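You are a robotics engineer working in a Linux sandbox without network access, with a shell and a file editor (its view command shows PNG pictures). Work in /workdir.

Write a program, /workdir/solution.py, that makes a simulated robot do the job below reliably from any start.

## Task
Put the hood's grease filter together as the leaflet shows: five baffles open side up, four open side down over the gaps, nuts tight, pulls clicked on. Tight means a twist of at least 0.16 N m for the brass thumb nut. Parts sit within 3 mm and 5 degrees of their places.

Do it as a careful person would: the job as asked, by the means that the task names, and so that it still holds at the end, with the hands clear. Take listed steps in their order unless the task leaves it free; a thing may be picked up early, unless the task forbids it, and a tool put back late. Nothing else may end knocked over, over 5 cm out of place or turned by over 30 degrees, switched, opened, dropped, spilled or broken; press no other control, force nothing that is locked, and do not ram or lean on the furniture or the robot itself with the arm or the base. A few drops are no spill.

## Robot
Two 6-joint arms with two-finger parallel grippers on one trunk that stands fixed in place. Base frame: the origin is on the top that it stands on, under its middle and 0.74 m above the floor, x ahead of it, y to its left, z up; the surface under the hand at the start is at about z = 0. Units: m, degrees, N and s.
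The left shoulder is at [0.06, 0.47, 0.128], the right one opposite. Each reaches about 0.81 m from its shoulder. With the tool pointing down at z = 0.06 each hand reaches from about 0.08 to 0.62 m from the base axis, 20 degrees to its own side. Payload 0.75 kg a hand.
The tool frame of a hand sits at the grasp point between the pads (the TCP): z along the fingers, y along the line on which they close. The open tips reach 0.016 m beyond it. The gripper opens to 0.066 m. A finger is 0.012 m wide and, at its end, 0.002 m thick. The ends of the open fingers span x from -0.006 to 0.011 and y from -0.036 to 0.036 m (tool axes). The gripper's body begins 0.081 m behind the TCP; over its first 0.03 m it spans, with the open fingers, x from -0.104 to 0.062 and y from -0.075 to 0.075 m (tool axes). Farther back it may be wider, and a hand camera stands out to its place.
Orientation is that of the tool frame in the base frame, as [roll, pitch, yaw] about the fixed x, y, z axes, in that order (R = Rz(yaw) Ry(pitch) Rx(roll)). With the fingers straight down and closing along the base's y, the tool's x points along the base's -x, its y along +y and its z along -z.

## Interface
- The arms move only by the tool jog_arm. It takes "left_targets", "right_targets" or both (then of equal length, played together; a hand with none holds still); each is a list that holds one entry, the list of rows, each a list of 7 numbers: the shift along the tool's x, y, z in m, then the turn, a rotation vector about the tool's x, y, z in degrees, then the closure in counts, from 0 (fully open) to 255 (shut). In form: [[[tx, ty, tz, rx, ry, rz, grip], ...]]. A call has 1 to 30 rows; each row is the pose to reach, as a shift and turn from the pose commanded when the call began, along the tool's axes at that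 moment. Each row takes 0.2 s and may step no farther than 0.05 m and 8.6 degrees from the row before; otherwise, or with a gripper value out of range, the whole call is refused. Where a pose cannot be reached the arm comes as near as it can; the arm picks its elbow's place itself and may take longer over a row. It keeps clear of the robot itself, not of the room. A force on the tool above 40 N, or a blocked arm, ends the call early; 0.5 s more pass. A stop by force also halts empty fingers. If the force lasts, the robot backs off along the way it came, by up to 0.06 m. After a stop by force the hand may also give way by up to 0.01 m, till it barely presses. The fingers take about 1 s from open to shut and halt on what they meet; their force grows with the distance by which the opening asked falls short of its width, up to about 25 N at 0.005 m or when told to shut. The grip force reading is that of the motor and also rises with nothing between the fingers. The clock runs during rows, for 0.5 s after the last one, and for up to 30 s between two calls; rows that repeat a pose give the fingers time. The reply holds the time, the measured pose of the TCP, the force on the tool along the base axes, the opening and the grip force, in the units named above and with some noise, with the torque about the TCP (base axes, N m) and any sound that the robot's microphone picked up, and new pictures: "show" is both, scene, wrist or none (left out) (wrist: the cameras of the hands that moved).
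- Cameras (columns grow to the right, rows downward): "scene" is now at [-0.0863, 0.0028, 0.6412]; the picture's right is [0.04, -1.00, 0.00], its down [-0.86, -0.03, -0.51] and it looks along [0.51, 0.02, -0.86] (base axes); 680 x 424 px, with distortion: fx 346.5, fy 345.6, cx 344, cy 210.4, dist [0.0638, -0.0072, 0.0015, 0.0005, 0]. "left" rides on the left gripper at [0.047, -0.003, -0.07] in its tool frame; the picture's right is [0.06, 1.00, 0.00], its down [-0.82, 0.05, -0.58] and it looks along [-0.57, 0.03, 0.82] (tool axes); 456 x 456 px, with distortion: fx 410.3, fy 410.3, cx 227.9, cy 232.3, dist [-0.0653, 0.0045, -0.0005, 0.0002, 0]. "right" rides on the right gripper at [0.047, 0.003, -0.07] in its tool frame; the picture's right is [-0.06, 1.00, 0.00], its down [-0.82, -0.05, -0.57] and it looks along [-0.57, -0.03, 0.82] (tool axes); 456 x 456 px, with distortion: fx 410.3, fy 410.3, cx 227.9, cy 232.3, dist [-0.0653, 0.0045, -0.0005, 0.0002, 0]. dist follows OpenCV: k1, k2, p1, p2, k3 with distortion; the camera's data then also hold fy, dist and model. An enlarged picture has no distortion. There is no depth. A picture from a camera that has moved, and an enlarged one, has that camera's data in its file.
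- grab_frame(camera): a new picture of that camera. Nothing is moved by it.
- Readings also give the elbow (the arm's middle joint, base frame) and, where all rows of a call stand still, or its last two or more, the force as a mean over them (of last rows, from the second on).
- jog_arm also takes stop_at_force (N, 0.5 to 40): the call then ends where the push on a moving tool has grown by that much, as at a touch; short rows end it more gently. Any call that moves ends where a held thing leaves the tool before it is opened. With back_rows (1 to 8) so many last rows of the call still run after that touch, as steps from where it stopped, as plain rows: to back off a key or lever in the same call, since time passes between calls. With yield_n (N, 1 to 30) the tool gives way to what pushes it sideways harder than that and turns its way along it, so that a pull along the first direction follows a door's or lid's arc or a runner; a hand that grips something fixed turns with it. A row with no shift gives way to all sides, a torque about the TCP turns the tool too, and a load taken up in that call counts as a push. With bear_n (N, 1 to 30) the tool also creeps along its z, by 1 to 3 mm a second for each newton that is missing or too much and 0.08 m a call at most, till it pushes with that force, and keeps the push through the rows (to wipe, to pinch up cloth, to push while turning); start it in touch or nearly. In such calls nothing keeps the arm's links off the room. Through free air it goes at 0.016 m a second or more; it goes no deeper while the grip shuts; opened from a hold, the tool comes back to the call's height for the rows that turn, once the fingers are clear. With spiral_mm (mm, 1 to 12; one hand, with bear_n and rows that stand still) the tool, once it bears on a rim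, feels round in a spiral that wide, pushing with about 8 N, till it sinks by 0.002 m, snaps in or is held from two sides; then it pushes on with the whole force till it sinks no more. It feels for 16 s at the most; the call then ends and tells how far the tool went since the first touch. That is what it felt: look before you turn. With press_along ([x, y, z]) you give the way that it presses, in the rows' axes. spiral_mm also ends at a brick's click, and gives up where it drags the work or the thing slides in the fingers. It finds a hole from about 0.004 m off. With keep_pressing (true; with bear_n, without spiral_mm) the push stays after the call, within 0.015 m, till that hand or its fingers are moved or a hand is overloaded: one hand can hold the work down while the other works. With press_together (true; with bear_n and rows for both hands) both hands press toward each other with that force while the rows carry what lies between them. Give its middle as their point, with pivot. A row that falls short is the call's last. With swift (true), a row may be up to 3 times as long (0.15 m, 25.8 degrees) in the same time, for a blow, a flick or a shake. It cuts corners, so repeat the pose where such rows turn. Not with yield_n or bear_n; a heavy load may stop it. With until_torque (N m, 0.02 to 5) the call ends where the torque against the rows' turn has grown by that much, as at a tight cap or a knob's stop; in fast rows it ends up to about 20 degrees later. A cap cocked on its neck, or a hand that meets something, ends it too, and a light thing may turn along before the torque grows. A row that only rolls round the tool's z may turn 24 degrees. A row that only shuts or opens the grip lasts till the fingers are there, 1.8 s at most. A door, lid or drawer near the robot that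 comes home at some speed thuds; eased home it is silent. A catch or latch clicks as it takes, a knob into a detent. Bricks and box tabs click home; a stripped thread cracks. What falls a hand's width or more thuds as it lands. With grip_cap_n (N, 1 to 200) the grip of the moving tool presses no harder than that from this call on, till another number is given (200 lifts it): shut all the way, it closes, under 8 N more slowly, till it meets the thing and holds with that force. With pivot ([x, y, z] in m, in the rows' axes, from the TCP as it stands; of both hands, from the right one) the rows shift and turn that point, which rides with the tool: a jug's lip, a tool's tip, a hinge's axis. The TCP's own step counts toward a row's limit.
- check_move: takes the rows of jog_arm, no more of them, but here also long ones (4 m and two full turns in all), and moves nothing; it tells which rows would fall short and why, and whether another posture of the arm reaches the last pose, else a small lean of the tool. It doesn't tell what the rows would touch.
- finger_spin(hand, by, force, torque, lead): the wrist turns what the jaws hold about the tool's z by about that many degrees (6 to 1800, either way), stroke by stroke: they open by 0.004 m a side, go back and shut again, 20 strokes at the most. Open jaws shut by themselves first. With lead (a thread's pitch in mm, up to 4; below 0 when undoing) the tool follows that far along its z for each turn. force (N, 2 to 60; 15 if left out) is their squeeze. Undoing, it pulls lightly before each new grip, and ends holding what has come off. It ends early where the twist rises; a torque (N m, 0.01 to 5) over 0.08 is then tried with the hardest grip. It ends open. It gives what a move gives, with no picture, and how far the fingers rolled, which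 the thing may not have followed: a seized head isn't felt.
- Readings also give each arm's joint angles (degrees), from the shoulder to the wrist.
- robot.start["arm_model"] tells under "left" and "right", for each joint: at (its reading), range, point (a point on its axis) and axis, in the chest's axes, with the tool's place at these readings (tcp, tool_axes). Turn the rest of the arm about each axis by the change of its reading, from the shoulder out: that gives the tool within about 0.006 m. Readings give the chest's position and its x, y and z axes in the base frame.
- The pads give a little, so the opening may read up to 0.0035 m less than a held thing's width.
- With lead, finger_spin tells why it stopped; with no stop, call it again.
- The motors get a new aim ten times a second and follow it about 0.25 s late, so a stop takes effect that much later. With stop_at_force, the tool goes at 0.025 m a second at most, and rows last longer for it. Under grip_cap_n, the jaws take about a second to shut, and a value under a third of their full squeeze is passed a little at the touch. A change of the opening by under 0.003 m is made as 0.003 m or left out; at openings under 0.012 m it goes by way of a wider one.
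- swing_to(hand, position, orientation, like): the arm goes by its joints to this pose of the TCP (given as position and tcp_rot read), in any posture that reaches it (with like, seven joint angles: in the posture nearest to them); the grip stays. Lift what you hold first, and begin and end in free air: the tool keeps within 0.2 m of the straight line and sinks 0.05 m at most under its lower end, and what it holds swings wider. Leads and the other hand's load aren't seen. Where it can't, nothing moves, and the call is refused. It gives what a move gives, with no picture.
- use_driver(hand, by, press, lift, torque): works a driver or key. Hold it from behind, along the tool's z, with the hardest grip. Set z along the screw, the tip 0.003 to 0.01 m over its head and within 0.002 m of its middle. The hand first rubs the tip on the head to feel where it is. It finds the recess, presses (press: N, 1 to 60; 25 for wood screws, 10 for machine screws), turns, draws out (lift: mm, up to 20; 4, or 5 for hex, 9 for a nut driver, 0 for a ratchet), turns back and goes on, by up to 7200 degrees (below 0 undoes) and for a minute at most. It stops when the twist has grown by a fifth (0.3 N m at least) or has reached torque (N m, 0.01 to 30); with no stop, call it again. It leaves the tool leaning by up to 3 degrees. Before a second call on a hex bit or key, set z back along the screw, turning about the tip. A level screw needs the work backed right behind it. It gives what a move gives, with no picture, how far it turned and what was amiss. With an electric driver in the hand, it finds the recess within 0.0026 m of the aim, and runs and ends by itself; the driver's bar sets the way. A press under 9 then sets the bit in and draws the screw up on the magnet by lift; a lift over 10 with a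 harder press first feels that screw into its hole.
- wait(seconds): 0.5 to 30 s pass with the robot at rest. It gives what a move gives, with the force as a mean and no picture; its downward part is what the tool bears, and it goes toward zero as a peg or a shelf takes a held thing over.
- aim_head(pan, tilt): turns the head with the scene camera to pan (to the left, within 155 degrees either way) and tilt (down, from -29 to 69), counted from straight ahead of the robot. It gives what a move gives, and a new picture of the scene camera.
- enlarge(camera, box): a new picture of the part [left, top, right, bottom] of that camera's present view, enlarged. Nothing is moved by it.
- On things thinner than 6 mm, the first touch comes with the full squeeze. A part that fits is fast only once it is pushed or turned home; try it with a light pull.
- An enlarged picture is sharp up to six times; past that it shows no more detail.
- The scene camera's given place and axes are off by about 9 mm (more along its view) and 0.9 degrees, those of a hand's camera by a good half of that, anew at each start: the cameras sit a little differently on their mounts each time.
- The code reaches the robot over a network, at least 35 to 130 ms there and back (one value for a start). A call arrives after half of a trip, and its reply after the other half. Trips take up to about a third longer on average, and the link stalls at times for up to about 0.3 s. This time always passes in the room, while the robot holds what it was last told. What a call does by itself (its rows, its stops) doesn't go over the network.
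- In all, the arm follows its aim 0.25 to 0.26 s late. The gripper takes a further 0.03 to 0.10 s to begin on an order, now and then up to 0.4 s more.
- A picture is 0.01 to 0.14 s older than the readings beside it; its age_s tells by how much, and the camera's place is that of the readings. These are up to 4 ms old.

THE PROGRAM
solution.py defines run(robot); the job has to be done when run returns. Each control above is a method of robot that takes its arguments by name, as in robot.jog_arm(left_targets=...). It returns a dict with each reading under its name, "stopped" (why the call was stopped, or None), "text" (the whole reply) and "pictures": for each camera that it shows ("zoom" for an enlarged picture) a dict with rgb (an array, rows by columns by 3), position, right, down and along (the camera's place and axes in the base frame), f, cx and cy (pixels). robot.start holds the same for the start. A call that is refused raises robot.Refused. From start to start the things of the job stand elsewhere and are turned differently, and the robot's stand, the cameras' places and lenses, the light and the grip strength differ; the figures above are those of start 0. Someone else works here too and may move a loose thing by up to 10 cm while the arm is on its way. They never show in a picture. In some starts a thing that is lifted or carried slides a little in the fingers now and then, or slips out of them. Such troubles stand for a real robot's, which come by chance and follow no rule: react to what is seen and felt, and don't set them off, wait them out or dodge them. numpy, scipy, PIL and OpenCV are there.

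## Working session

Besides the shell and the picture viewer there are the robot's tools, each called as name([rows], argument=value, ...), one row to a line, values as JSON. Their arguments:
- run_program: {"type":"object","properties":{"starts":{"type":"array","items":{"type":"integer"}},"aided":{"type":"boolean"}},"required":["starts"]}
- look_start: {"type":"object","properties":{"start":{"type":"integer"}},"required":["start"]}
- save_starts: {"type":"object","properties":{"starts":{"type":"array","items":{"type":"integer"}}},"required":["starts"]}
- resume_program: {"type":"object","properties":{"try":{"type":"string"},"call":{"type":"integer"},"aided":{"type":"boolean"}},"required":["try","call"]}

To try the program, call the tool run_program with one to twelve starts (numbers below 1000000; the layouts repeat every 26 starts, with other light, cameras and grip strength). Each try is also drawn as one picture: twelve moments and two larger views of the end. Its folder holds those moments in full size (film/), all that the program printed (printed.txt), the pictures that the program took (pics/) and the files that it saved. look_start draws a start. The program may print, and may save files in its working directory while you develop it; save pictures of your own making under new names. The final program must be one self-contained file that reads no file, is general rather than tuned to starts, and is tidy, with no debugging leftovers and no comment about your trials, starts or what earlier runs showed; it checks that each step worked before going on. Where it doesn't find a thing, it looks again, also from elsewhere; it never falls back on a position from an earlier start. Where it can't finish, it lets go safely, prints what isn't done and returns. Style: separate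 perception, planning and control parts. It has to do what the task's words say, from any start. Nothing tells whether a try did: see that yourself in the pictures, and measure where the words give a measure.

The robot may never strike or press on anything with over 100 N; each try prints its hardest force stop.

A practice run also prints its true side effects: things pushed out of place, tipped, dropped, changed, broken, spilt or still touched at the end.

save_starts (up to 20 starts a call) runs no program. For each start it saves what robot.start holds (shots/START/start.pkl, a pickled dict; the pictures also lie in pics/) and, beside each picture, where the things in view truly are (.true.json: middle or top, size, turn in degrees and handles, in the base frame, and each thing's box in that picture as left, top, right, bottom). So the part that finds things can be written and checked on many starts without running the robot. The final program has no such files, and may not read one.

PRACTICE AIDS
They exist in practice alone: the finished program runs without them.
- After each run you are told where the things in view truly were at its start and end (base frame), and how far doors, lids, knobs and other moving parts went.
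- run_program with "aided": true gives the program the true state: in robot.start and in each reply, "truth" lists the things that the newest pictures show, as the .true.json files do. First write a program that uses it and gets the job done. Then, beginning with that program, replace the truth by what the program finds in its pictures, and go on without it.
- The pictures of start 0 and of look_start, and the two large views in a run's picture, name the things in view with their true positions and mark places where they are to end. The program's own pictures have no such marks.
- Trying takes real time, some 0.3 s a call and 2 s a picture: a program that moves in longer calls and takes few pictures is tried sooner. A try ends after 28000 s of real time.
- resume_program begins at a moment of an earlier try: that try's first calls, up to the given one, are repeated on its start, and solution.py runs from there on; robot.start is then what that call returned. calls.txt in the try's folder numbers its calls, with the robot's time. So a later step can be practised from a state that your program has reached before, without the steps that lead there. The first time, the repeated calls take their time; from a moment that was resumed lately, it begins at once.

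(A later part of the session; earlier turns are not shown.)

```bash
cd /workdir; ls; wc -l src/*.py; cat src/i_skills.py
```

```text
a.png
dev
pics
runs
shots
solution.py
src
src_025
src_034
src_035
src_037
start0
   231 src/a_geometry.py
   229 src/b_models.py
   241 src/c_fit.py
   185 src/d_belief.py
   242 src/e_eyes.py
   294 src/f_finder.py
   336 src/g_planner.py
   146 src/h_arm.py
   456 src/i_skills.py
   208 src/j_job.py
  2568 total
# ======================================================================================
# Control: the steps of the work
# ======================================================================================

class Skills:
    """The handling steps. Each looks before it acts, checks its result and raises a Setback if that is wrong."""

    SLIDE_IN_HAND, PIVOT_IN_HAND = spread((5, 0.3, 4), (0.5, 5, 0.5)), spread((1.3, 0.3, 1.1), (0.5, 9, 0.5))
    FRAME_NUDGE = spread((5, 5, 0), (0, 0, 1.2))
    PARK = np.radians([58, -5, 100, 0, 85, 0])

    def __init__(self, link, bench, eyes, finder, planner):
        self.link, self.bench, self.eyes, self.finder, self.planner = link, bench, eyes, finder, planner
        self.arms = {side: Arm(link, hand) for side, hand in bench.hands.items()}
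        self.frame = bench.frame

    # --- getting about

    def travel(self, side, joints):
        arm = self.arms[side]
        if not arm.tracked:
            arm.regain_track()
        arm.follow(self.planner.path(side, arm.goal, joints))

    def _parking(self, side):
        return self.PARK * [self.arms[side].hand.linkage.outward, 1, 1, 1, 1, 1]

    def parked(self, side):
        return np.abs(self.arms[side].goal - self._parking(side)).max() < 3 * DEG

    def park(self, *sides):
        for side in sides:
            if not self.parked(side):
                self.travel(side, self._parking(side))

    def go_to(self, side, tool):
        """Brings a hand to a pose in free air, with the other arm out of the way."""
        hand = self.arms[side].hand
        self.park(OTHER[side])
        self.travel(side, hand.joints_for(hand.leaned(tool)).clip(hand.linkage.lowest, hand.linkage.highest))

    def rise(self, side, back=0.0):
        """Draws the tool back along its own axis by `back`, and then up until it is above everything."""
        arm = self.arms[side]
        drawn = arm.intended() @ shift(z=-back)
        arm.slide(drawn, shift(z=max(0.0, 0.105 - drawn[2, 3])) @ drawn)
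        if gap(arm.hand.pose(), arm.intended())[2] > 25 * MM:
            arm.slide(arm.hand.pose())
            raise Setback(f"the {side} hand is held down")

    def get_clear(self, side):
        """Gets a hand into free air from wherever a setback has left it."""
        arm, thing = self.arms[side], self.bench.held(side)
        if thing and not self.grips(side, thing.kind):
            self.finder.lose(thing)
            thing, arm.load = None, 0.0
        if not thing and arm.closure == 255:
            arm.open_to(max(arm.hand.opening + NARROW_PLAY, 0.04))
        if not self.parked(side):
            self.rise(side, 0.0 if thing else 0.05)

    # --- looking

    def see_frame(self, view):
        """Follows the frame, which the work may push about a little."""
        self.frame.loosen(spread((0.2, 0.2, 0), (0, 0, 0.05)))
        return self.eyes.see(view, self.frame, 0.45, self.FRAME_NUDGE)

    def check_frame(self, *views):
        """Follows the frame in pictures that have to show it; if none does, the head has another look."""
        if not any([self.see_frame(view) for view in views]) and not self.see_frame(self.overview(self.frame)):
            self.frame.found = False
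            raise Setback("the frame isn't where it was")

    def overview(self, *things):
        """A picture of the head's camera that holds these things."""
        return self.eyes.from_head(np.vstack([carry(thing.pose(), thing.shape.corners) for thing in things]), 0.015)

    def grips(self, side, kind):
        """Whether the shut fingers stand as far apart as they do on a part of this kind."""
        return -4 * MM < self.arms[side].hand.opening - kind.width < 3 * MM

    def watch(self, side, thing, *others, bearing=False):
        """Looks at the frame and at a held part, which may have moved in the fingers. Returns whether that shows.

        The head looks too if things are named for it, or if the hand's camera leaves a doubt about a long part.
        A round part that is `bearing` on its seat only pivots.
        """
        if not self.grips(side, thing.kind):
            raise Setback(f"the {thing.kind.name} has left the {side} hand")
        view, before = self.eyes.from_hand(side), thing.local()
        self.see_frame(view)
        jumps = [self.PIVOT_IN_HAND, self.SLIDE_IN_HAND][:2 - bearing] if thing.kind.is_round else [self.SLIDE_IN_HAND]
        seen = self.eyes.see(view, thing, 0.5, *jumps)
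        sure = seen and thing.pinned and norm(gap(before, thing.local())[:3]) < 2.5 * MM
        if others or (thing.kind.is_long and not sure):
            view = self.overview(thing, *others)
            (self.check_frame if self.frame in others else self.see_frame)(view)
            seen |= self.eyes.see(view, thing, 0.5, *jumps)
            seen = seen or self.eyes.see(view, thing, 0.55, 2.5 * self.SLIDE_IN_HAND)
        return seen

    # --- picking up

    def _close_on(self, side, thing, grip):
        """Goes in to a grip from close before it, shuts the fingers and takes the part as held."""
        arm, hand = self.arms[side], self.arms[side].hand
        with contextlib.suppress(Shortfall):
            for _ in range(2):
                arm.learn_sag()
                arm.slide(thing.pose() @ grip, pace=0.25)
                if offset(inv(hand.pose()) @ thing.pose() @ grip)[2] < 3 * MM:
                    break
        x, y, z, _, pitch, _ = offset(inv(hand.pose()) @ thing.pose() @ grip)
        if z > 4 * MM or math.hypot(x, y) > 7 * MM:
            raise Setback(f"the {side} fingers have met something above the {thing.kind.name}")
        arm.open_to(0.0)
        if not self.grips(side, thing.kind):
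            raise Setback(f"the {side} hand missed the {thing.kind.name}")
        square = grip @ about(PINCH, turn(X, math.atan(grip[1, 2] / grip[1, 1])))
        thing.put(hand, nudge([x, 0, z, 0, pitch, 0]) @ inv(square), spread((1, 0.4, 1), (0.7, 1, 0.5)))
        thing.pinned, arm.load = False, thing.kind.mass

    def pick(self, side, thing, tool, place, play):
        """Picks a part up, after a look from above and a close one; if it lies differently, the hand stays empty."""
        arm, spin, grip = self.arms[side], inv(thing.pose()) @ place, inv(place) @ tool

        def as_planned(seen):
            if not seen:
                self.finder.refute(thing)
                raise Setback(f"the {thing.kind.name} isn't where it was")
            change = gap(place, thing.pose())
            if norm(change[:3]) < (8 + 2 * thing.setbacks) * MM and norm(change[3:]) < (10 + 5 * thing.setbacks) * DEG:
                return True
            thing.setbacks += 0.5
            self.rise(side)
            return False

        arm.ask_opening(thing.kind.width + play)
        self.go_to(side, tool @ shift(z=-0.09))
        thing.set_loose(thing.pose() @ spin, spread(0, 0))
        least = max(0.5, (0.58 if thing.kind.is_round else 0.68) - 0.07 * thing.setbacks)
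        if not as_planned(self.finder.confirm(self.eyes.from_hand(side), thing, least)):
            return
        arm.slide(thing.pose() @ grip @ shift(z=-0.03))
        view = self.eyes.from_hand(side)
        if not as_planned(self.eyes.see(view, thing, 0.5, spread((4, 4, 1), (1, 1, 2)))):
            return
        neighbours = [other for other in self.finder.around(thing, 0.07) if other is not thing]
        if not all(self.finder.still_there(view, other) for other in neighbours):
            raise Setback(f"a part beside the {thing.kind.name} isn't where it was")
        try:
            self._close_on(side, thing, grip)
        except Setback:
            self.finder.refute(thing)
            raise
        self.rise(side)
        self.watch(side, thing)

    def pass_on(self, side, thing, giving, spin, grip):
        """Hands a part to the other hand."""
        taker = self.arms[OTHER[side]]
        self.go_to(side, giving)
        self.watch(side, thing, thing)
        thing.put(thing.parent, thing.local() @ spin, spread(1.5, 1))
        taker.ask_opening(thing.kind.width + WIDE_PLAY + 4 * MM)
        self.travel(taker.side, taker.hand.joints_for(thing.pose() @ grip @ shift(z=-0.075)))
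        taker.learn_sag()
        for back in (0.075, 0.028):
            if back < 0.075:
                taker.slide(thing.pose() @ grip @ shift(z=-back))
            if not self.eyes.see(self.eyes.from_hand(taker.side), thing, 0.5, spread(4, 2)):
                raise Setback(f"the {thing.kind.name} doesn't show to the other hand")
        self._close_on(taker.side, thing, grip)
        giver = self.arms[side]
        giver.open_to(thing.kind.width + WIDE_PLAY + 4 * MM)
        giver.load = 0.0
        giver.slide(giver.intended() @ shift(z=-0.075))
        self.park(side)
        self.watch(taker.side, thing)

    # --- putting down

    def _let_go(self, side, thing):
        arm, place = self.arms[side], thing.pose()
        arm.open_to(thing.kind.width + NARROW_PLAY)
        arm.load = 0.0
        thing.set_loose(place, spread((2, 2, 1.5), 1))
        self.rise(side, 0.04)

    def set_down(self, side, thing, place):
        """Lays a held part on a free spot."""
        arm = self.arms[side]
        self.go_to(side, shift(z=0.075) @ place @ inv(thing.local()))
        self.watch(side, thing)
        arm.slide(shift(z=0.012) @ place @ inv(thing.local()))
        self.watch(side, thing, thing)
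        arm.learn_sag()
        arm.slide(shift(z=-MM) @ place @ inv(thing.local()), pace=0.15)
        self._let_go(side, thing)
        thing.set_loose(place, spread((3, 3, 0.5), 1))

    @staticmethod
    def _downhill(thing):
        """The level direction towards the lower end of a part whose other end has been held up; else nothing."""
        ends = carry(thing.pose(), thing.kind.ends)
        slope = ends[ends[:, 2].argmin()] - ends[ends[:, 2].argmax()]
        return unit(slope * [1, 1, 0]) if slope[2] < -3 * MM else np.zeros(3)

    def _new_aim(self, side, thing, attempt):
        """By how much to shift the aim for a part that was held up.

        A baffle goes towards the end that got in. A round part is tried to both sides along the camera's line of sight.
        """
        if thing.kind.is_round:
            sight = (self.arms[side].hand.camera.pose() - thing.pose())[:3, 3]
            return (1.4, -2.8, 1.4, 0)[attempt] * MM * unit(sight * [1, 1, 0])
        return (1.6, 1.2, 0.9, 0)[attempt] * MM * self._downhill(thing) * (thing.kind is BAFFLES)

    def _wiggle(self, side, tool, radii):
        """Circles about a pose, once with each radius."""
        steps = [radius * rot(Z * k * math.pi / 3)[:, 0] for radius in radii for k in range(7)]
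        self.arms[side].slide(*(pose(step) @ tool for step in steps), tool, pace=0.05)

    def lay_in(self, side, thing, seat, place):
        """Lowers a held part into its seat. It stays in the hand if it has slid so far that the plan is void."""
        arm, spin, aside = self.arms[side], inv(self.frame.pose() @ seat.above(0)) @ place, np.zeros(3)

        def goal(height):
            return pose(aside) @ self.frame.pose() @ seat.above(height) @ spin

        def tool(height):
            return goal(height) @ inv(thing.local())

        def sinks_to(height, margin):
            arm.slide(tool(height), pace=0.1)
            self.watch(side, thing, bearing=True)
            if thing.misfit(goal(height))[1] > margin and not self._downhill(thing).any():
                self._wiggle(side, tool(height), (2.5 * MM, (4 if thing.kind.is_round else 2.5) * MM))
                self.watch(side, thing, bearing=True)
            return thing.misfit(goal(height))[1] <= margin

        hover, dip = seat.entry + 5 * MM, (6 if thing.kind.is_round else 8) * MM
        allowed = 8 * MM if thing.kind is BARS else min(seat.caught, 4 * MM) + 0.5 * MM
        self.go_to(side, tool(max(hover + 0.03, 0.09 - goal(0)[2, 3])))
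        for attempt in range(4):
            seen = self.watch(side, thing)
            if arm.hand.leeway(np.array([tool(0), tool(hover)])).min() < -0.5 * DEG:
                self.rise(side)
                return
            for look in range(4):
                arm.slide(tool(hover), pace=0.3)
                seen |= self.watch(side, thing, *[self.frame] * (look == 0))
                arm.learn_sag()
                if thing.misfit(goal(hover))[0] < (0.8 + 0.2 * look) * MM:
                    break
            if not seen and thing.setbacks < 4:
                raise Setback(f"it doesn't show how the {seat.name} lies in the fingers")
            if sinks_to(seat.entry - dip, 3.5 * MM) and sinks_to(-1.5 * MM, allowed):
                break
            aside += self._new_aim(side, thing, attempt)
            arm.slide(shift(z=hover + 2 * MM) @ arm.intended())
        else:
            raise Setback(f"the {seat.name} doesn't go into its seat")
        self._let_go(side, thing)
        if not self.sits(side, thing, seat, seat.above(0) @ spin):
            raise Setback(f"the {seat.name} doesn't lie in its seat")
        seat.take(thing)

    def inspect(self, side, thing, local):
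        """Looks with the hand's and the head's camera at a part that should have this pose in the frame.

        Returns how far it is off sideways and upward, or None if it doesn't show.
        """
        views = [self.eyes.from_hand(side), self.overview(self.frame)]
        self.check_frame(*views)
        thing.put(self.frame, local, spread((0.6, 0.6, 0.5), 0.3))
        jump = spread((3, 3, 5), 8) if thing.kind.is_round else spread((2.5, 2.5, 8), (4, 3, 1))
        return thing.misfit(self.frame.pose() @ local) if self.eyes.see_in_all(views, thing, 0.42, jump) else None

    def sits(self, side, thing, seat, local):
        """Whether a part is seen to have this pose in the frame. If not, it counts as loose."""
        misfit = self.inspect(side, thing, local)
        if misfit and seat.admits(*misfit):
            thing.put(self.frame, local, spread(0.5, 0.3))
            return True
        thing.set_loose(thing.pose(), spread(2, 2))
        if not misfit:
            self.finder.lose(thing)
        return False

    def draw_frame(self, side, grip, way):
        """Draws the frame by its near rail."""
        arm, opening = self.arms[side], FRAMES.width + WIDE_PLAY + 4 * MM
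        arm.ask_opening(opening)
        self.go_to(side, self.frame.pose() @ grip @ shift(z=-0.08))
        self.check_frame(self.eyes.from_hand(side))
        arm.slide(self.frame.pose() @ grip)
        arm.open_to(0.0)
        start = arm.hand.pose()
        for _ in range(2):
            share_done = gap(start, arm.hand.pose())[:3] @ way / (way @ way)
            arm.slide(pose(way * np.clip(1 - share_done, 0, 1)) @ arm.intended(), pace=0.2)
        drawn = pose(gap(start, arm.hand.pose())[:3] * [1, 1, 0]) @ self.frame.pose()
        self.frame.set_loose(drawn, spread((4, 4, 0.05), (0.05, 0.05, 2.5)))
        arm.slide(arm.hand.pose())
        arm.open_to(opening)
        self.rise(side, 0.04)
        self.check_frame(self.overview(self.frame), self.eyes.from_hand(side))


class Fastening:
    """Fastens the parts that have been laid on their seats: screws the nuts down and clicks the pulls on."""

    OPENING = NUTS.width + 11 * MM
    SEATING_TWIST, LEAST_TWIST, WANTED_TWIST = 0.11, 0.21, 0.26
    TURNS_DOWN, FLAT = 6.5, 45 * DEG
    PUSHES, HARDEST_PUSH = (0, 12, 20, 26, 31, 36, 41, 46, 51), 29

    def __init__(self, skills):
        self.skills, self.frame = skills, skills.frame
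        self.snaps = 0

    def _over(self, arm, seat, height, roll):
        """The tool's pose with the fingertips this far above the middle of a part that is home in its seat."""
        return arm.hand.upright((self.frame.pose() @ seat.place)[:3, 3] + height * Z, roll)

    def _look(self, arm):
        self.skills.check_frame(self.skills.eyes.from_hand(arm.side))

    def screw(self, seat):
        """Runs a nut down its stud, stroke by stroke, and tightens it."""
        nut = seat.thing
        side, rolls = self.skills.planner.upright_hand(nut.pose()[:3, 3] + 4 * MM * Z, self.OPENING, [nut])
        arm = self.skills.arms[side]
        arm.ask_opening(self.OPENING)
        self.skills.go_to(side, self._over(arm, seat, 0.05, rolls[0]))
        self._look(arm)
        arm.settle(self._over(arm, seat, 0.022, rolls[0]))
        twist = self._run_down(arm, seat, *rolls)
        self.skills.rise(side, 0.03)
        misfit = self.skills.inspect(side, nut, seat.place)
        if seat.turns < 1 and not self.skills.sits(side, nut, seat, seat.above(0)):
            seat.thing = None
            raise Setback("the thumb nut isn't on its stud")
        down = misfit[1] < min(2 + 0.7 * nut.setbacks, 4) * MM if misfit else seat.turns > self.TURNS_DOWN - 1
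        seat.done = down and twist >= self.LEAST_TWIST
        nut.put(self.frame, seat.place if down else seat.above(-3 * MM), spread(0.5, 0.3))
        if not seat.done:
            raise Setback("the thumb nut isn't tight on its bar")

    def _run_down(self, arm, seat, first, last):
        """Grips, rolls, lets go and rolls back until the nut is tight. Returns the twist that it held at last."""
        frictions, twist, misses, seated, doubted = [0.04], 0.0, 0, False, False
        for count in range(64):
            if count % 3 == 0 or misses or seated:
                self._look(arm)
            height = max(self.TURNS_DOWN - seat.turns - 1, -0.5 if seated else 2) - min(misses, 2)
            start = arm.goal[5]
            arm.settle(self._over(arm, seat, height * MM, start))
            arm.open_to(0.0)
            if not self.skills.grips(arm.side, NUTS):
                misses += 1
            elif not seated:
                seated, misses = self._stroke(arm, seat, last, frictions), 0
            else:
                twist = self._tighten(arm, last, np.median(frictions))
                seated, misses = twist >= self.SEATING_TWIST, misses + (not arm.tracked)
                if twist >= self.LEAST_TWIST and seat.turns < self.TURNS_DOWN - 2 and not doubted:
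                    arm.roll(first - arm.goal[5] - DEG)
                    twist, seated, doubted = 0.0, False, True
            seat.turns += (arm.goal[5] - start) / (2 * math.pi)
            arm.open_to(self.OPENING)
            if twist >= self.LEAST_TWIST or misses > 2:
                break
            arm.slide(shift(z=0.007 if arm.tracked else 0.02) @ arm.intended())
            if not arm.tracked:
                arm.regain_track()
            arm.roll(-((arm.goal[5] - first + 3 * DEG) // self.FLAT) * self.FLAT - 0.01 * DEG)
        return twist

    def _stroke(self, arm, seat, last, frictions):
        """Rolls the gripped nut on by a whole number of its flats. Returns whether it has met its seat."""
        angle = max((last - arm.goal[5] + 3 * DEG) // self.FLAT, 1) * self.FLAT
        pace = 0.45 if seat.turns + angle / (2 * math.pi) > self.TURNS_DOWN - 1.1 else 1.0
        if arm.roll(angle, pace, until_torque=self.SEATING_TWIST):
            return True
        if arm.twist() - np.median(frictions) >= self.SEATING_TWIST:
            return True
        frictions.append(arm.twist())
        return False

    def _tighten(self, arm, last, friction):
        """Turns on in small steps until the nut holds the wanted twist. Returns the highest twist reached."""
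        highest = 0.0
        for count in range(14):
            if arm.goal[5] > last - 2 * DEG or highest >= self.WANTED_TWIST:
                break
            if count >= 7 and highest < self.SEATING_TWIST:
                break
            step = np.clip((self.WANTED_TWIST - highest) * 50, 3, 8) * DEG
            if arm.roll(step):
                return highest
            highest = max(highest, arm.twist() - friction)
        arm.roll(-3 * DEG)
        return highest

    def press(self, seat):
        """Pushes a pull down with the fingertips until it is heard to snap on."""
        pull, skills = seat.thing, self.skills
        top = PULL.corners[:, 2].max()
        side, rolls = skills.planner.upright_hand(pull.pose()[:3, 3] + (top + 4 * MM) * Z, 0.0, [pull])
        arm = skills.arms[side]
        roll = np.clip(arm.goal[5], *rolls)

        def tool(height):
            return self._over(arm, seat, top + height, roll) @ shift(-FINGER_MIDDLE)

        felt = False
        if skills.link.snaps == self.snaps:
            arm.ask_opening(4 * MM)
            skills.go_to(side, tool(0.04))
            self._look(arm)
            arm.slide(tool(0.014))
            for _ in range(3):
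                self._look(arm)
                arm.settle(tool(0.006))
                felt |= self._push(arm, tool(-MM))
                arm.slide(tool(0.014))
                if skills.link.snaps > self.snaps:
                    break
            arm.ask_opening(FULL_OPENING)
            skills.rise(side)
        seat.done, self.snaps = skills.link.snaps > self.snaps, skills.link.snaps
        if seat.done:
            pull.put(self.frame, seat.place, spread(0.5, 0.3))
            return
        if not felt:
            skills.finder.lose(pull)
        if not felt or not skills.sits(side, pull, seat, seat.place):
            seat.thing = None
        raise Setback("the pull didn't snap on")

    def _push(self, arm, tool):
        """Bears straight down at a pose, harder and harder, until something snaps. Returns whether it met anything."""
        try:
            for newtons in self.PUSHES:
                arm.load = -newtons / 9.81
                arm.slide(tool, pace=0.1)
                if gap(arm.hand.pose(), tool)[2] > 5 * MM:
                    return False
                if self.skills.link.snaps > self.snaps or arm.push() > self.HARDEST_PUSH:
                    break
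            return True
        finally:
            arm.load = 0.0
```

```bash
cd /workdir; cat src/g_planner.py src/j_job.py
```

```text
# ======================================================================================
# Planning
# ======================================================================================

OTHER = dict(zip(SIDES, SIDES[::-1]))
HOPELESS = 1000.0
WIDE_PLAY, NARROW_PLAY = 14 * MM, 8 * MM


class Setback(Exception):
    """A step didn't work out. The job goes on from what is seen afterwards."""


class Shortfall(Setback):
    """The robot didn't let an arm go all the way."""


Manner = collections.namedtuple("Manner", "slant lift play cost")
Pick = collections.namedtuple("Pick", "seat thing side tool place play")

PLACING = [Manner(0, 0, NARROW_PLAY, 0)]
PICKING = [Manner(slant * DEG, 0, WIDE_PLAY, (slant / 10) ** 2) for slant in (0, -7, 7, -14, 14)]
CRAMPED = [Manner(wide.slant, lift * MM, NARROW_PLAY, wide.cost + 5 + lift) for wide in PICKING for lift in (0, 3)]


class Holds:
    """For one arm and a part at one pose, the cheapest way to hold it with each of some grips.

    `cost` is per grip. `tool` is the tool's pose for it, `place` the one of the part's equivalent poses that goes
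    with it, and `play` tells how much wider than the part the fingers open. A part that is picked up may be taken
    at a slant, since it turns as the fingers shut, and where room is short with less play or higher up.
    """

    def __init__(self, hand, kind, place, grips, relief, manners=PLACING, most_tilt=40 * DEG):
        places = place @ kind.symmetries
        changes = np.array([about(PINCH, turn(X, manner.slant)) @ shift(z=-manner.lift) for manner in manners])
        _, _, plays, extras = np.array(manners).T
        tools = places[:, None] @ grips[:, None, None] @ changes
        tilt = np.arccos(np.clip(-tools[..., 2, 2], -1, 1))
        cost = np.where(tilt <= most_tilt, (tilt / (24 * DEG)) ** 2 + extras, HOPELESS)
        cost[cost < HOPELESS] += self._strain(hand, tools[cost < HOPELESS])
        for play in set(plays):
            chosen = (cost < HOPELESS) & (plays == play)
            cost[chosen] += hindrance(relief, tools[chosen], kind.width + play)
        rows = np.arange(len(grips))
        spin, manner = np.unravel_index(cost.reshape(len(grips), -1).argmin(axis=1), cost.shape[1:])
        self.tool, self.place, self.play = tools[rows, spin, manner], places[spin], plays[manner]
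        self.cost = cost[rows, spin, manner] + (kind.mass * 9.81 * grips[:, 0, 3] / 0.04) ** 2

    @staticmethod
    def _strain(hand, tools):
        """The cost of joints near their ends at these poses, above them and on the way in."""
        leeway = np.minimum(hand.leeway(tools), hand.leeway(shift(z=0.03) @ tools))
        leeway[:, 2] += 3 * DEG * (leeway[:, 2] > 0)
        leeway = np.minimum(leeway.min(axis=1), np.delete(hand.leeway(tools @ shift(z=-0.06)), 2, axis=1).min(axis=1))
        joints = hand.joints_for(tools)
        stretch = 0.5 * ((40 * DEG - joints[:, 2]) / (24 * DEG)).clip(0) ** 2
        cost = 0.6 * (1 - leeway / (6 * DEG)).clip(0) + 0.03 * np.abs(joints[:, 5]) + stretch
        for k in np.flatnonzero((joints[:, 2] > 122 * DEG) & (leeway > 0)):
            cost[k] += crowding(hand.linkage, joints[k])
        return np.where(leeway > 0, cost, HOPELESS)


def crowding(linkage, joints):
    """The cost of a folded arm with the hand near its own base, which the robot doesn't let it come close to."""
    points = carry(linkage.tool(joints), HAND_CORNERS) - linkage.shoulder
    room = (np.hypot(points[:, 0], points[:, 1]) + (points[:, 2] - 0.05).clip(0)).min()
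    return 0.3 * max(0.0, 120 - room / MM) + 0.5 * max(0.0, joints[2] / DEG - 143)


def hindrance(relief, tools, opening):
    """The cost of coming close to other things with the hand at each of these poses."""
    probes = hand_probes(round(opening / MM))
    points = carry(tools, probes) - np.outer(probes[:, 2] < -45 * MM, Z * 8 * MM)
    tight, roomy = relief.headroom(points), relief.headroom(points, roomy=True)
    return np.where(tight > -2.5 * MM, 0.5 * (0.5 - tight / MM).clip(0) + 1.0 * (roomy < -2.5 * MM), HOPELESS)


def can_share(kind, grips, others):
    """Whether two hands can hold a part together, for each grip, each other grip and each of the part's symmetries.

    They come from opposite sides, with the fingers apart or crossed.
    """
    first, second = grips[:, None, None], (kind.symmetries @ others[:, None])[None]
    facing, along = ((first[..., :3, k] * second[..., :3, k]).sum(axis=-1) for k in (2, 1))
    apart = np.linalg.norm(carry(first, [PINCH]) - carry(second, [PINCH]), axis=-1)[..., 0]
    return (facing < -0.45) & ((apart > 28 * MM) | (np.abs(along) < 0.15))


class Ways:
    """The costs of getting a part of one kind to a seat: directly, from hand to hand, or set down in between."""

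    HANDOVER, RELAY = 4.0, 3.0

    def __init__(self, bench, kind, grips):
        self.bench, self.kind, self.grips, self.relief = bench, kind, grips, bench.relief()
        self.sharing = np.where(can_share(kind, grips, grips).any(axis=2), self.HANDOVER, HOPELESS)
        if kind.is_round:
            self.sharing += 2 + 3 * (1 + np.outer(grips[:, 2, 2], grips[:, 2, 2]))
        self.spots = [(self.holds(place, self.relief), self.holds(place, self.relief, manners=PICKING))
                      for place in self._free_places()]

    def holds(self, place, relief, **options):
        return {side: Holds(hand, self.kind, place, self.grips, relief, **options)
                for side, hand in self.bench.hands.items()}

    def _free_places(self):
        """Poses on level, empty spots: some between the arms, and some before each of them."""
        kind, chosen = self.kind, []
        half = np.abs(kind.shape.corners[:, :2]).max(axis=0) + np.array([12, 26 if kind is EDGEWISE else 12]) * MM
        footprint = box(np.linspace(-1, 1, math.ceil(half[0] / (4 * MM))), np.linspace(-1, 1, 7), (0,)) * [*half, 0]
        yaws = [0] if kind.is_round else [0, math.pi / 2]
        places = np.array([flat(x, y, 0, yaw) for x in np.arange(0.11, 0.46, 0.012)
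                           for y in np.arange(-0.42, 0.42, 0.012) for yaw in yaws])
        heights = self.relief.under(carry(places, footprint))
        places[:, 2, 3] = heights.max(axis=1)
        free = (np.ptp(heights, axis=1) < MM) & (places[:, 2, 3] < 11 * MM)
        free &= (np.abs(carry(inv(self.bench.frame.pose()), places[:, :3, 3])[:, :2]) > 0.14).any(axis=1)
        places = places[free]
        for anchor in [(0.22, 0.0)] * (6 if kind.is_round else 2) + [(0.3, 0.27), (0.3, -0.27)]:
            if len(places):
                chosen.append(places[np.linalg.norm(places[:, :2, 3] - anchor, axis=1).argmin()])
                places = places[np.linalg.norm(places[:, :2, 3] - chosen[-1][:2, 3], axis=1) > 0.03]
        return [kind.resting(lay, *place[:3, 3], heading(place)) for place in chosen for lay in kind.lays]

    def _unseen(self, hand):
        """The cost of grips with which the hand's camera sees neither end of the part."""
        ends = carry(np.linalg.inv(self.grips @ hand.camera.nominal), self.kind.ends)
        return 2.0 * ~(np.abs(ends[..., 1]) < 0.5 * ends[..., 2]).any(axis=1)

    def cheapest(self, seat):
        """For each side and grip, what it costs to go on to a seat, or for a baffle on its side to be put down."""
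        if self.kind is EDGEWISE:
            return [np.min([puts[side].cost for puts, _ in self.spots], axis=0, initial=HOPELESS) for side in SIDES]
        options, _ = self.to(seat)
        return [options[side].min(axis=0) for side in SIDES]

    def to(self, seat):
        """For each side and grip, what it costs to go on directly, by the other hand, and by way of each spot."""
        at_seat = self.holds(self.bench.frame.pose() @ seat.above(0), self.relief, most_tilt=32 * DEG)
        direct = {side: 1.5 * at_seat[side].cost + self._unseen(hand) for side, hand in self.bench.hands.items()}
        best = direct
        for _ in range(3):
            onward = [self.RELAY + min((picks[side].cost + best[side]).min() for side in SIDES)
                      for _, picks in self.spots]
            options = {side: np.array([direct[side], (self.sharing + best[OTHER[side]]).min(axis=1),
                                       *(puts[side].cost + rest for (puts, _), rest in zip(self.spots, onward))])
                       for side in SIDES}
            best = {side: options[side].min(axis=0) for side in SIDES}
        return options, at_seat


class Planner:
    """Chooses which part goes where, by which hand and way."""

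    EASY_REACH = 0.56

    def __init__(self, bench):
        self.bench, self.hands = bench, bench.hands
        self.random = np.random.default_rng(0)
        self.meeting_poses = np.array([pose(self.random.uniform((0.18, -0.1, 0.16), (0.36, 0.1, 0.28)), rotation)
                                       for rotation in Rotation.random(8000, random_state=0).as_matrix()])

    def _whim(self, thing, count):
        """Random costs that grow with a thing's setbacks, so that what failed isn't simply repeated."""
        return self.random.random(count) * thing.setbacks

    def _on_frame(self, thing):
        points = carry(inv(self.bench.frame.pose()) @ thing.pose(), thing.shape.corners)
        return bool((np.abs(points[:, :2]) < 0.125).all(axis=1).any())

    def next_pick(self, kind, seats, later_seats):
        """The seat to fill next, the part of this kind for it and how to pick that up; or None if there is no way.

        The parts are shared out over the seats of later steps too. One that lies loose on the frame goes first.
        """
        things, wanted = self.bench.loose(kind), seats + [seat for seat in later_seats if seat.kind is kind]
        if not things:
            return None
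        ways = Ways(self.bench, kind, kind.grips)
        onward = np.array([ways.cheapest(seat) for seat in wanted])
        picks = [ways.holds(thing.pose(), self.bench.relief([thing]), manners=PICKING + CRAMPED) for thing in things]
        taking = np.array([[holds[side].cost + self._whim(thing, len(kind.grips)) + thing.setbacks for side in SIDES]
                           for thing, holds in zip(things, picks)])
        total = (taking[:, None] + onward[None]).reshape(len(things), len(wanted), -1)
        cheapest = total.min(axis=2).clip(max=HOPELESS)
        rank = cheapest + 100
        rank[linear_sum_assignment(cheapest + 100 * (np.arange(len(wanted)) >= len(seats)))] -= 100
        rank[list(map(self._on_frame, things))] -= 200
        i, j = np.unravel_index(rank[:, :len(seats)].argmin(), (len(things), len(seats)))
        if cheapest[i, j] >= HOPELESS:
            return None
        side, grip = divmod(int(total[i, j].argmin()), len(kind.grips))
        holds = picks[i][SIDES[side]]
        return Pick(wanted[j], things[i], SIDES[side], holds.tool[grip], holds.place[grip], holds.play[grip])

    def next_move(self, side, thing, seat):
        """What to do with a held part: ("seat", its pose there), ("pass", meeting) or ("set down", its pose)."""
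        kind, grip = thing.kind, inv(thing.local())
        ways = Ways(self.bench, kind, np.array([*kind.grips, grip]))
        options, at_seat = ways.to(seat)
        costs = options[side][:, -1]
        costs[2:] = np.minimum(costs[2:], [HOPELESS / 2 + puts[side].cost[-1] for puts, _ in ways.spots])
        for choice in np.argsort(costs):
            if costs[choice] >= HOPELESS:
                break
            if choice == 0:
                return "seat", at_seat[side].place[-1]
            if choice > 1:
                return "set down", ways.spots[choice - 2][0][side].place[-1]
            taking = (ways.sharing[-1] + options[OTHER[side]].min(axis=0))[:-1]
            grips = [kind.grips[k] for k in np.argsort(taking)[:12] if taking[k] < HOPELESS]
            meeting = self._meeting(side, thing, grips)
            if meeting:
                return "pass", meeting
        raise Setback(f"there is no way on with the {kind.name} in the {side} hand")

    def spot(self, side, thing):
        """The pose at which a held part is most easily set down."""
        ways = Ways(self.bench, thing.kind, inv(thing.local())[None])
        holds = min((puts[side] for puts, _ in ways.spots), key=lambda holds: holds.cost[0], default=None)
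        if holds is None or holds.cost[0] >= HOPELESS:
            raise Setback(f"there is no place to set the {thing.kind.name} down")
        return holds.place[0]

    def _meeting(self, side, thing, grips):
        """For passing a part on: the giver's tool pose, a symmetry of the part and the taker's grip; or None."""
        kind, held, relief = thing.kind, inv(thing.local()), self.bench.relief()
        giver, taker = self.hands[side], self.hands[OTHER[side]]
        probes = hand_probes(round((kind.width + WIDE_PLAY) / MM))
        for grip in grips:
            found = []
            for spin in kind.symmetries[can_share(kind, held[None], grip[None])[0, 0]]:
                between_hands = inv(held) @ spin @ grip
                points = carry(between_hands, probes)
                finger_room = fingers(round(kind.width / MM)).distance(points).min()
                if finger_room < 2.5 * MM or GRIPPER.distance(points).min() < 12.5 * MM:
                    continue
                giving, taking = self.meeting_poses, self.meeting_poses @ between_hands
                leeway = np.min([hand.leeway(tools @ shift(z=-back)).min(axis=1) for back in (0, 0.08)
                                 for hand, tools in ((giver, giving), (taker, taking))], axis=0)
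                effort = sum(np.abs(hand.joints_for(tools)[:, [3, 5]]).sum(axis=1)
                             for hand, tools in ((giver, giving), (taker, taking)))
                cost = 3 * (1 - leeway / (20 * DEG)).clip(0) + 0.25 * effort + 8 * giving[:, 2, 3]
                for k in np.argsort(np.where(leeway > 4 * DEG, cost, np.inf))[:min(40, (leeway > 4 * DEG).sum())]:
                    points = np.vstack([carry(giving[k], probes), carry(taking[k], probes),
                                        carry(giving[k] @ thing.local(), kind.shape.corners)])
                    if relief.headroom(points, roomy=True) > 0.04:
                        found.append((cost[k], giving[k], spin, grip))
                        break
            if found:
                return min(found, key=lambda option: option[0])[1:]
        return None

    def _longest_reach(self, frame_pose):
        """How far from a shoulder the farthest stud is, for the arms that can turn to it."""
        above_studs = box((-121, 121), (-100, 100), (60,)) * MM
        tools = frame_pose @ np.array([pose(stud, rot(Y * math.pi)) for stud in above_studs])
        return np.min([np.linalg.norm((tools[:, :3, 3] - hand.linkage.shoulder)[:, :2], axis=1)
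                       + (hand.leeway(tools)[:, 0] < 2.5 * DEG) for hand in self.hands.values()], axis=0).max()

    def frame_pull(self):
        """How to draw the frame closer, so that all studs are in easy reach: side, grip and shift; or None."""
        start, relief = self.bench.frame.pose(), self.bench.relief([self.bench.frame])
        footprint = box(np.linspace(-0.136, 0.136, 70), np.linspace(-0.144, 0.144, 70), (0,))
        at_start = {side: Holds(hand, FRAMES, start, FRAMES.grips, relief).cost for side, hand in self.hands.items()}
        best, plan = max(self._longest_reach(start), self.EASY_REACH), None
        for (k, grip), way in itertools.product(enumerate(FRAMES.grips), np.arange(40, 9, -5) * MM):
            direction = unit(start[:3, :3] @ carry(grip, [PINCH])[0] * [1, 1, 0])
            end = pose(direction * way) @ start
            if relief.under(carry(pose(direction * 12 * MM) @ end, footprint)).max() > 0:
                continue
            for side, hand in self.hands.items():
                effort = at_start[side][k] + Holds(hand, FRAMES, end, grip[None], relief).cost[0]
                cost = max(self._longest_reach(end), self.EASY_REACH) + 0.1 * way + MM * effort
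                if cost < best:
                    best, plan = cost, (side, grip, direction * way)
        return plan

    def upright_hand(self, point, opening, without):
        """The side that comes down on a point most nearly upright, and the range of roll that is free there."""
        relief, options = self.bench.relief(without), []
        for side, hand in self.hands.items():
            joints = hand.joints_for(hand.upright(point))
            rolls = np.arange(-168, 169, 6) * DEG
            tools = np.array([hand.links(np.r_[joints[:5], roll])[2] for roll in rolls])
            free = (hindrance(relief, tools, opening) < HOPELESS) & (hand.linkage.leeway(joints)[:5].min() > 0)
            if free.any():
                index = np.flatnonzero(free)
                run = rolls[max(np.split(index, np.flatnonzero(np.diff(index) > 1) + 1), key=len)]
                merit = -tools[0, 2, 2] + 1e-4 * len(run) + 0.01 * min(joints[2], 1.0)
                options.append((merit, side, (run[0], run[-1])))
        if not options:
            raise Setback("neither hand can come down on the place")
        return max(options)[1:]

    def viewpoint(self, side, point, distance, yaws, lean):
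        """A tool pose at which the hand's camera looks at a point, or at the nearest place that it can."""
        hand = self.hands[side]
        tools = np.array([turn(Z, yaw) @ turn(Y, math.pi + lean) for yaw in yaws])
        cameras = tools @ hand.camera.nominal
        ideal = point - distance * cameras[:, :3, 2] - cameras[:, :3, 3]
        home = np.array([0.27, 0.6 * hand.linkage.shoulder[1], ideal[0, 2]])
        tools = np.array([pose(at + share * (home - at), tool)
                          for share in np.linspace(0, 1, 30) for at, tool in zip(ideal, tools)])
        clear = self.bench.relief().headroom(carry(tools, hand_probes(66)), roomy=True) > 0.04
        return tools[np.argmax(clear & (hand.leeway(tools).min(axis=1) > 3 * DEG))]

    def path(self, side, start, goal):
        """Joint angles that lead from start to goal clear of the things, the leaflet and the other arm."""
        hand, other = self.hands[side], self.hands[OTHER[side]]
        relief, probes = self.bench.relief(), hand_probes(round(hand.opening / MM))[::2]
        solids = other.solids(other.joints)
        if held := self.bench.held(side):
            probes = np.vstack([probes, carry(held.local(), held.shape.skin(15 * MM))])
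        if held := self.bench.held(other.side):
            solids.append((held.shape, held.pose()))

        def room(joints):
            points = carry(hand.links(joints)[2], probes)
            from_solids = (shape.distance(carry(inv(at), points)).min() for shape, at in solids)
            return min(relief.headroom(points, roomy=True), *from_solids)

        def stretch(a, b):
            count = 2 + int(np.abs((b - a) * [1, 1, 1, 0.5, 0.5, 0.35]).max() / (1.5 * DEG))
            return list(np.linspace(a, b, count)[1:])

        needed = min(25 * MM, room(start) - 2 * MM, room(goal) - 2 * MM)
        for attempt in range(400):
            scatter = min(attempt, 100) * 0.008 * np.array([0.6, 0.5, 0.7, 1, 1, 2])
            via = (start + goal) / 2 + self.random.normal(size=6) * scatter
            via = via.clip(hand.linkage.lowest, hand.linkage.highest) if attempt else via
            path = stretch(start, via) + stretch(via, goal)
            if all(room(path[k]) >= needed for k in self.random.permutation(len(path))):
                return path
        raise Setback(f"there is no free way for the {side} arm")
# ======================================================================================
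# The job
# ======================================================================================

class Job:
    """Works through the leaflet's steps, one move at a time, and plans anew after each."""

    MOST_SETBACKS, MOST_MOVES = 10, 24
    PARTS = (BARS, MATS, BAFFLES, EDGEWISE, NUTS, PULLS)
    # The opening at which the fingers are looked at too (mm), the point of the frame, the distance, yaw and lean.
    CALIBRATION_VIEWS = ((66, (0, 0.05), 0.34, 0, 10), (50, (0.02, 0.02), 0.26, -40, 5),
                         (None, (0.06, 0.08), 0.22, 35, -5), (None, (-0.06, 0.06), 0.22, -80, 15),
                         (None, (0.03, 0.1), 0.2, 0, -10))

    def __init__(self, robot):
        self.bench = Bench(robot.start)
        link = Link(robot, self.bench.hands)
        self.eyes = Eyes(link, self.bench)
        self.finder, self.planner = Finder(self.eyes), Planner(self.bench)
        self.skills = Skills(link, self.bench, self.eyes, self.finder, self.planner)
        self.fastening = Fastening(self.skills)
        self.steps = leaflet_steps()
        self.prepared, self.drawn = 0, False
        self.thing = self.seat = self.troubled = None
        self.searched_for, self.setbacks_in_hand = set(), 0

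    def open_seats(self):
        """The seats that are not done, step by step."""
        steps = [[seat for seat in step if not seat.done] for step in self.steps]
        return [step for step in steps if step]

    def work(self):
        """Goes on until all is done, or until one seat has taken too many tries."""
        preparations = [self.find_frame, *(functools.partial(self.calibrate, side) for side in SIDES), self.survey,
                        self.draw_frame]
        setbacks = moves = 0
        while self.open_seats() and setbacks <= self.MOST_SETBACKS and moves <= self.MOST_MOVES:
            left = sum(map(len, self.open_seats())) - self.prepared
            try:
                if self.prepared < len(preparations):
                    preparations[self.prepared]()
                    self.prepared += 1
                else:
                    self.advance()
            except Setback as setback:
                print(f"Trying again: {setback}.")
                setbacks += 1
                self.recover()
            moves += 1
            if sum(map(len, self.open_seats())) - self.prepared < left:
                setbacks = moves = 0

    def finish(self):
        """Puts down what is still held, takes the hands away and tells what isn't done."""
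        for side in SIDES:
            for _ in range(3):
                try:
                    if thing := self.bench.held(side):
                        self.skills.set_down(side, thing, self.planner.spot(side, thing))
                    self.skills.park(side)
                    break
                except Setback:
                    self.recover()
        undone = [seat.name for step in self.open_seats() for seat in step]
        print("Not done: " + ", ".join(undone) + "." if undone else "The grease filter is put together.")

    # --- getting ready

    def find_frame(self):
        self.skills.park(*SIDES)
        middle = [box((0.15, 0.55), (-0.33, 0.33), (0,))]
        for areas, least in (middle, 0.75), (Finder.TILES, 0.7), (middle, 0.62):
            self.finder.search([FRAMES], areas, least)
        if not self.bench.frame.found:
            raise Setback("the frame doesn't show")
        if not self.bench.leaflet.found:
            self.finder.find_leaflet()

    def calibrate(self, side):
        """Looks at the frame from several postures, which shows how the arm and its camera truly stand."""
        arm = self.skills.arms[side]
        outward, seen = arm.hand.linkage.outward, 0
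        for opening, (x, y), distance, yaw, lean in self.CALIBRATION_VIEWS:
            point = carry(self.bench.frame.pose(), [(x, y * outward, 0.02)])[0]
            arm.ask_opening(opening * MM if opening else FULL_OPENING)
            self.skills.go_to(side, self.planner.viewpoint(side, point, distance, [yaw * outward * DEG], lean * DEG))
            view = self.eyes.from_hand(side)
            if opening:
                self.eyes.see_fingers(view, side)
            seen += self.eyes.see_from_afar(view, self.bench.frame, 0.63)
        if seen < 4:
            arm.hand.forget()
            raise Setback(f"the {side} hand's camera doesn't show the frame")

    def survey(self):
        self.skills.park(*SIDES)
        self.finder.search(self.PARTS, Finder.TILES, 0.7)
        self.bench.fixtures += [(BAR_RESTS, bar.pose()) for bar in self.bench.loose(BARS)]

    def draw_frame(self):
        plan = self.planner.frame_pull()
        if plan and not self.drawn:
            self.drawn = True
            self.skills.draw_frame(*plan)

    # --- the work

    def advance(self):
        """Makes the next move: fastens a part that lies on its seat, goes on with a held one, or picks one up."""
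        seats, *later = self.open_seats()
        laid = next((seat for seat in seats if seat.thing), None)
        side = next((side for side in SIDES if self.bench.held(side)), None)
        if not self.bench.frame.found:
            self.find_frame()
        elif laid:
            self.thing = laid.thing
            (self.fastening.screw if laid.kind is NUTS else self.fastening.press)(laid)
        elif side:
            self.carry_on(side, self.bench.held(side), self.seat)
        elif self.troubled or self.finder.lost:
            self.take_stock(seats)
        else:
            self.fetch(seats, sum(later, []))

    def fetch(self, seats, later_seats):
        kind = seats[0].kind
        self.look_for(kind)
        pick = self.planner.next_pick(EDGEWISE, seats, []) or self.planner.next_pick(kind, seats, later_seats)
        if not pick:
            for thing in self.bench.loose(kind) + self.bench.loose(EDGEWISE):
                self.finder.refute(thing)
            raise Setback(f"no {kind.name} is to be seen that can be taken and brought to its seat")
        self.seat, self.thing, self.setbacks_in_hand = pick.seat, pick.thing, 0
        self.skills.pick(pick.side, pick.thing, pick.tool, pick.place, pick.play)

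    def carry_on(self, side, thing, seat):
        """Takes a held part one move nearer to its seat.

        One that keeps giving trouble, or that lay on its side, is laid down and found anew.
        """
        if self.setbacks_in_hand >= 2 or thing.kind is EDGEWISE:
            self.setbacks_in_hand = 0
            self.skills.set_down(side, thing, self.planner.spot(side, thing))
            self.finder.lose(thing)
            return
        move, plan = self.planner.next_move(side, thing, seat)
        if move == "pass":
            self.skills.pass_on(side, thing, *plan)
        elif move == "set down":
            self.skills.set_down(side, thing, plan)
        else:
            self.skills.lay_in(side, thing, seat, plan)

    def take_stock(self, seats):
        """After a setback, checks the parts near it and searches for those that have gone from their places."""
        self.skills.park(*SIDES)
        self.skills.check_frame()
        troubled, self.troubled = self.troubled, None
        if troubled and not troubled.parent:
            if self.seat in seats and self.finder.in_seat(troubled, self.seat):
                self.seat.take(troubled)
            for thing in self.finder.around(troubled, 0.11):
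                self.finder.still_there(self.skills.overview(thing), thing)
        lost, self.finder.lost = [thing for thing in self.finder.lost if not thing.found], []
        kinds = self.alike(*(thing.kind for thing in lost))
        areas = [thing.pose()[:3, 3] * [1, 1, 0] + box((-0.22, 0.22), (-0.24, 0.24), (0,)) for thing in lost]
        self.finder.search(kinds, areas, 0.68)

    def alike(self, *kinds):
        """The kinds as which parts of these kinds may be found."""
        return [other for other in self.PARTS if any(other.name == kind.name for kind in kinds)]

    def look_for(self, kind):
        """Searches for the missing parts of a kind: all over with the head's camera, then with the hands' cameras."""
        missing = self.bench.missing(kind)
        if not missing or (self.bench.loose(kind) and self.searched_for.issuperset(missing)):
            return
        self.skills.park(*SIDES)
        self.finder.search(self.alike(kind), Finder.TILES, 0.68)
        for x, y in ((0.13, 0.63), (0.4, 0.6), (0.6, 0.35), (0.35, 0.33), (0.1, 0.2), (0.32, 0.05)):
            for side in SIDES[::-1]:
                if self.bench.missing(kind):
                    point = np.array([x, y * self.bench.hands[side].linkage.outward, 0])
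                    yaws = np.arange(8) * 45 * DEG
                    self.skills.go_to(side, self.planner.viewpoint(side, point, 0.34, yaws, 15 * DEG))
                    self.finder.search_view(self.alike(kind), self.eyes.from_hand(side), 0.62)
        if self.bench.missing(kind):
            self.skills.park(*SIDES)
            self.finder.search(self.alike(kind), Finder.TILES, 0.55)
        self.searched_for = set(self.bench.missing(kind))

    def recover(self):
        """Brings both hands into free air after a setback, and notes a part that has left the fingers."""
        if self.thing:
            self.thing.setbacks += 1
            self.troubled = self.thing
            self.setbacks_in_hand += 1
        for side in sorted(SIDES, key=lambda side: self.bench.held(side) is not None):
            try:
                self.skills.get_clear(side)
            except Setback as setback:
                print(f"While getting clear, {setback}.")


def run(robot):
    job = Job(robot)
    job.work()
    job.finish()
```

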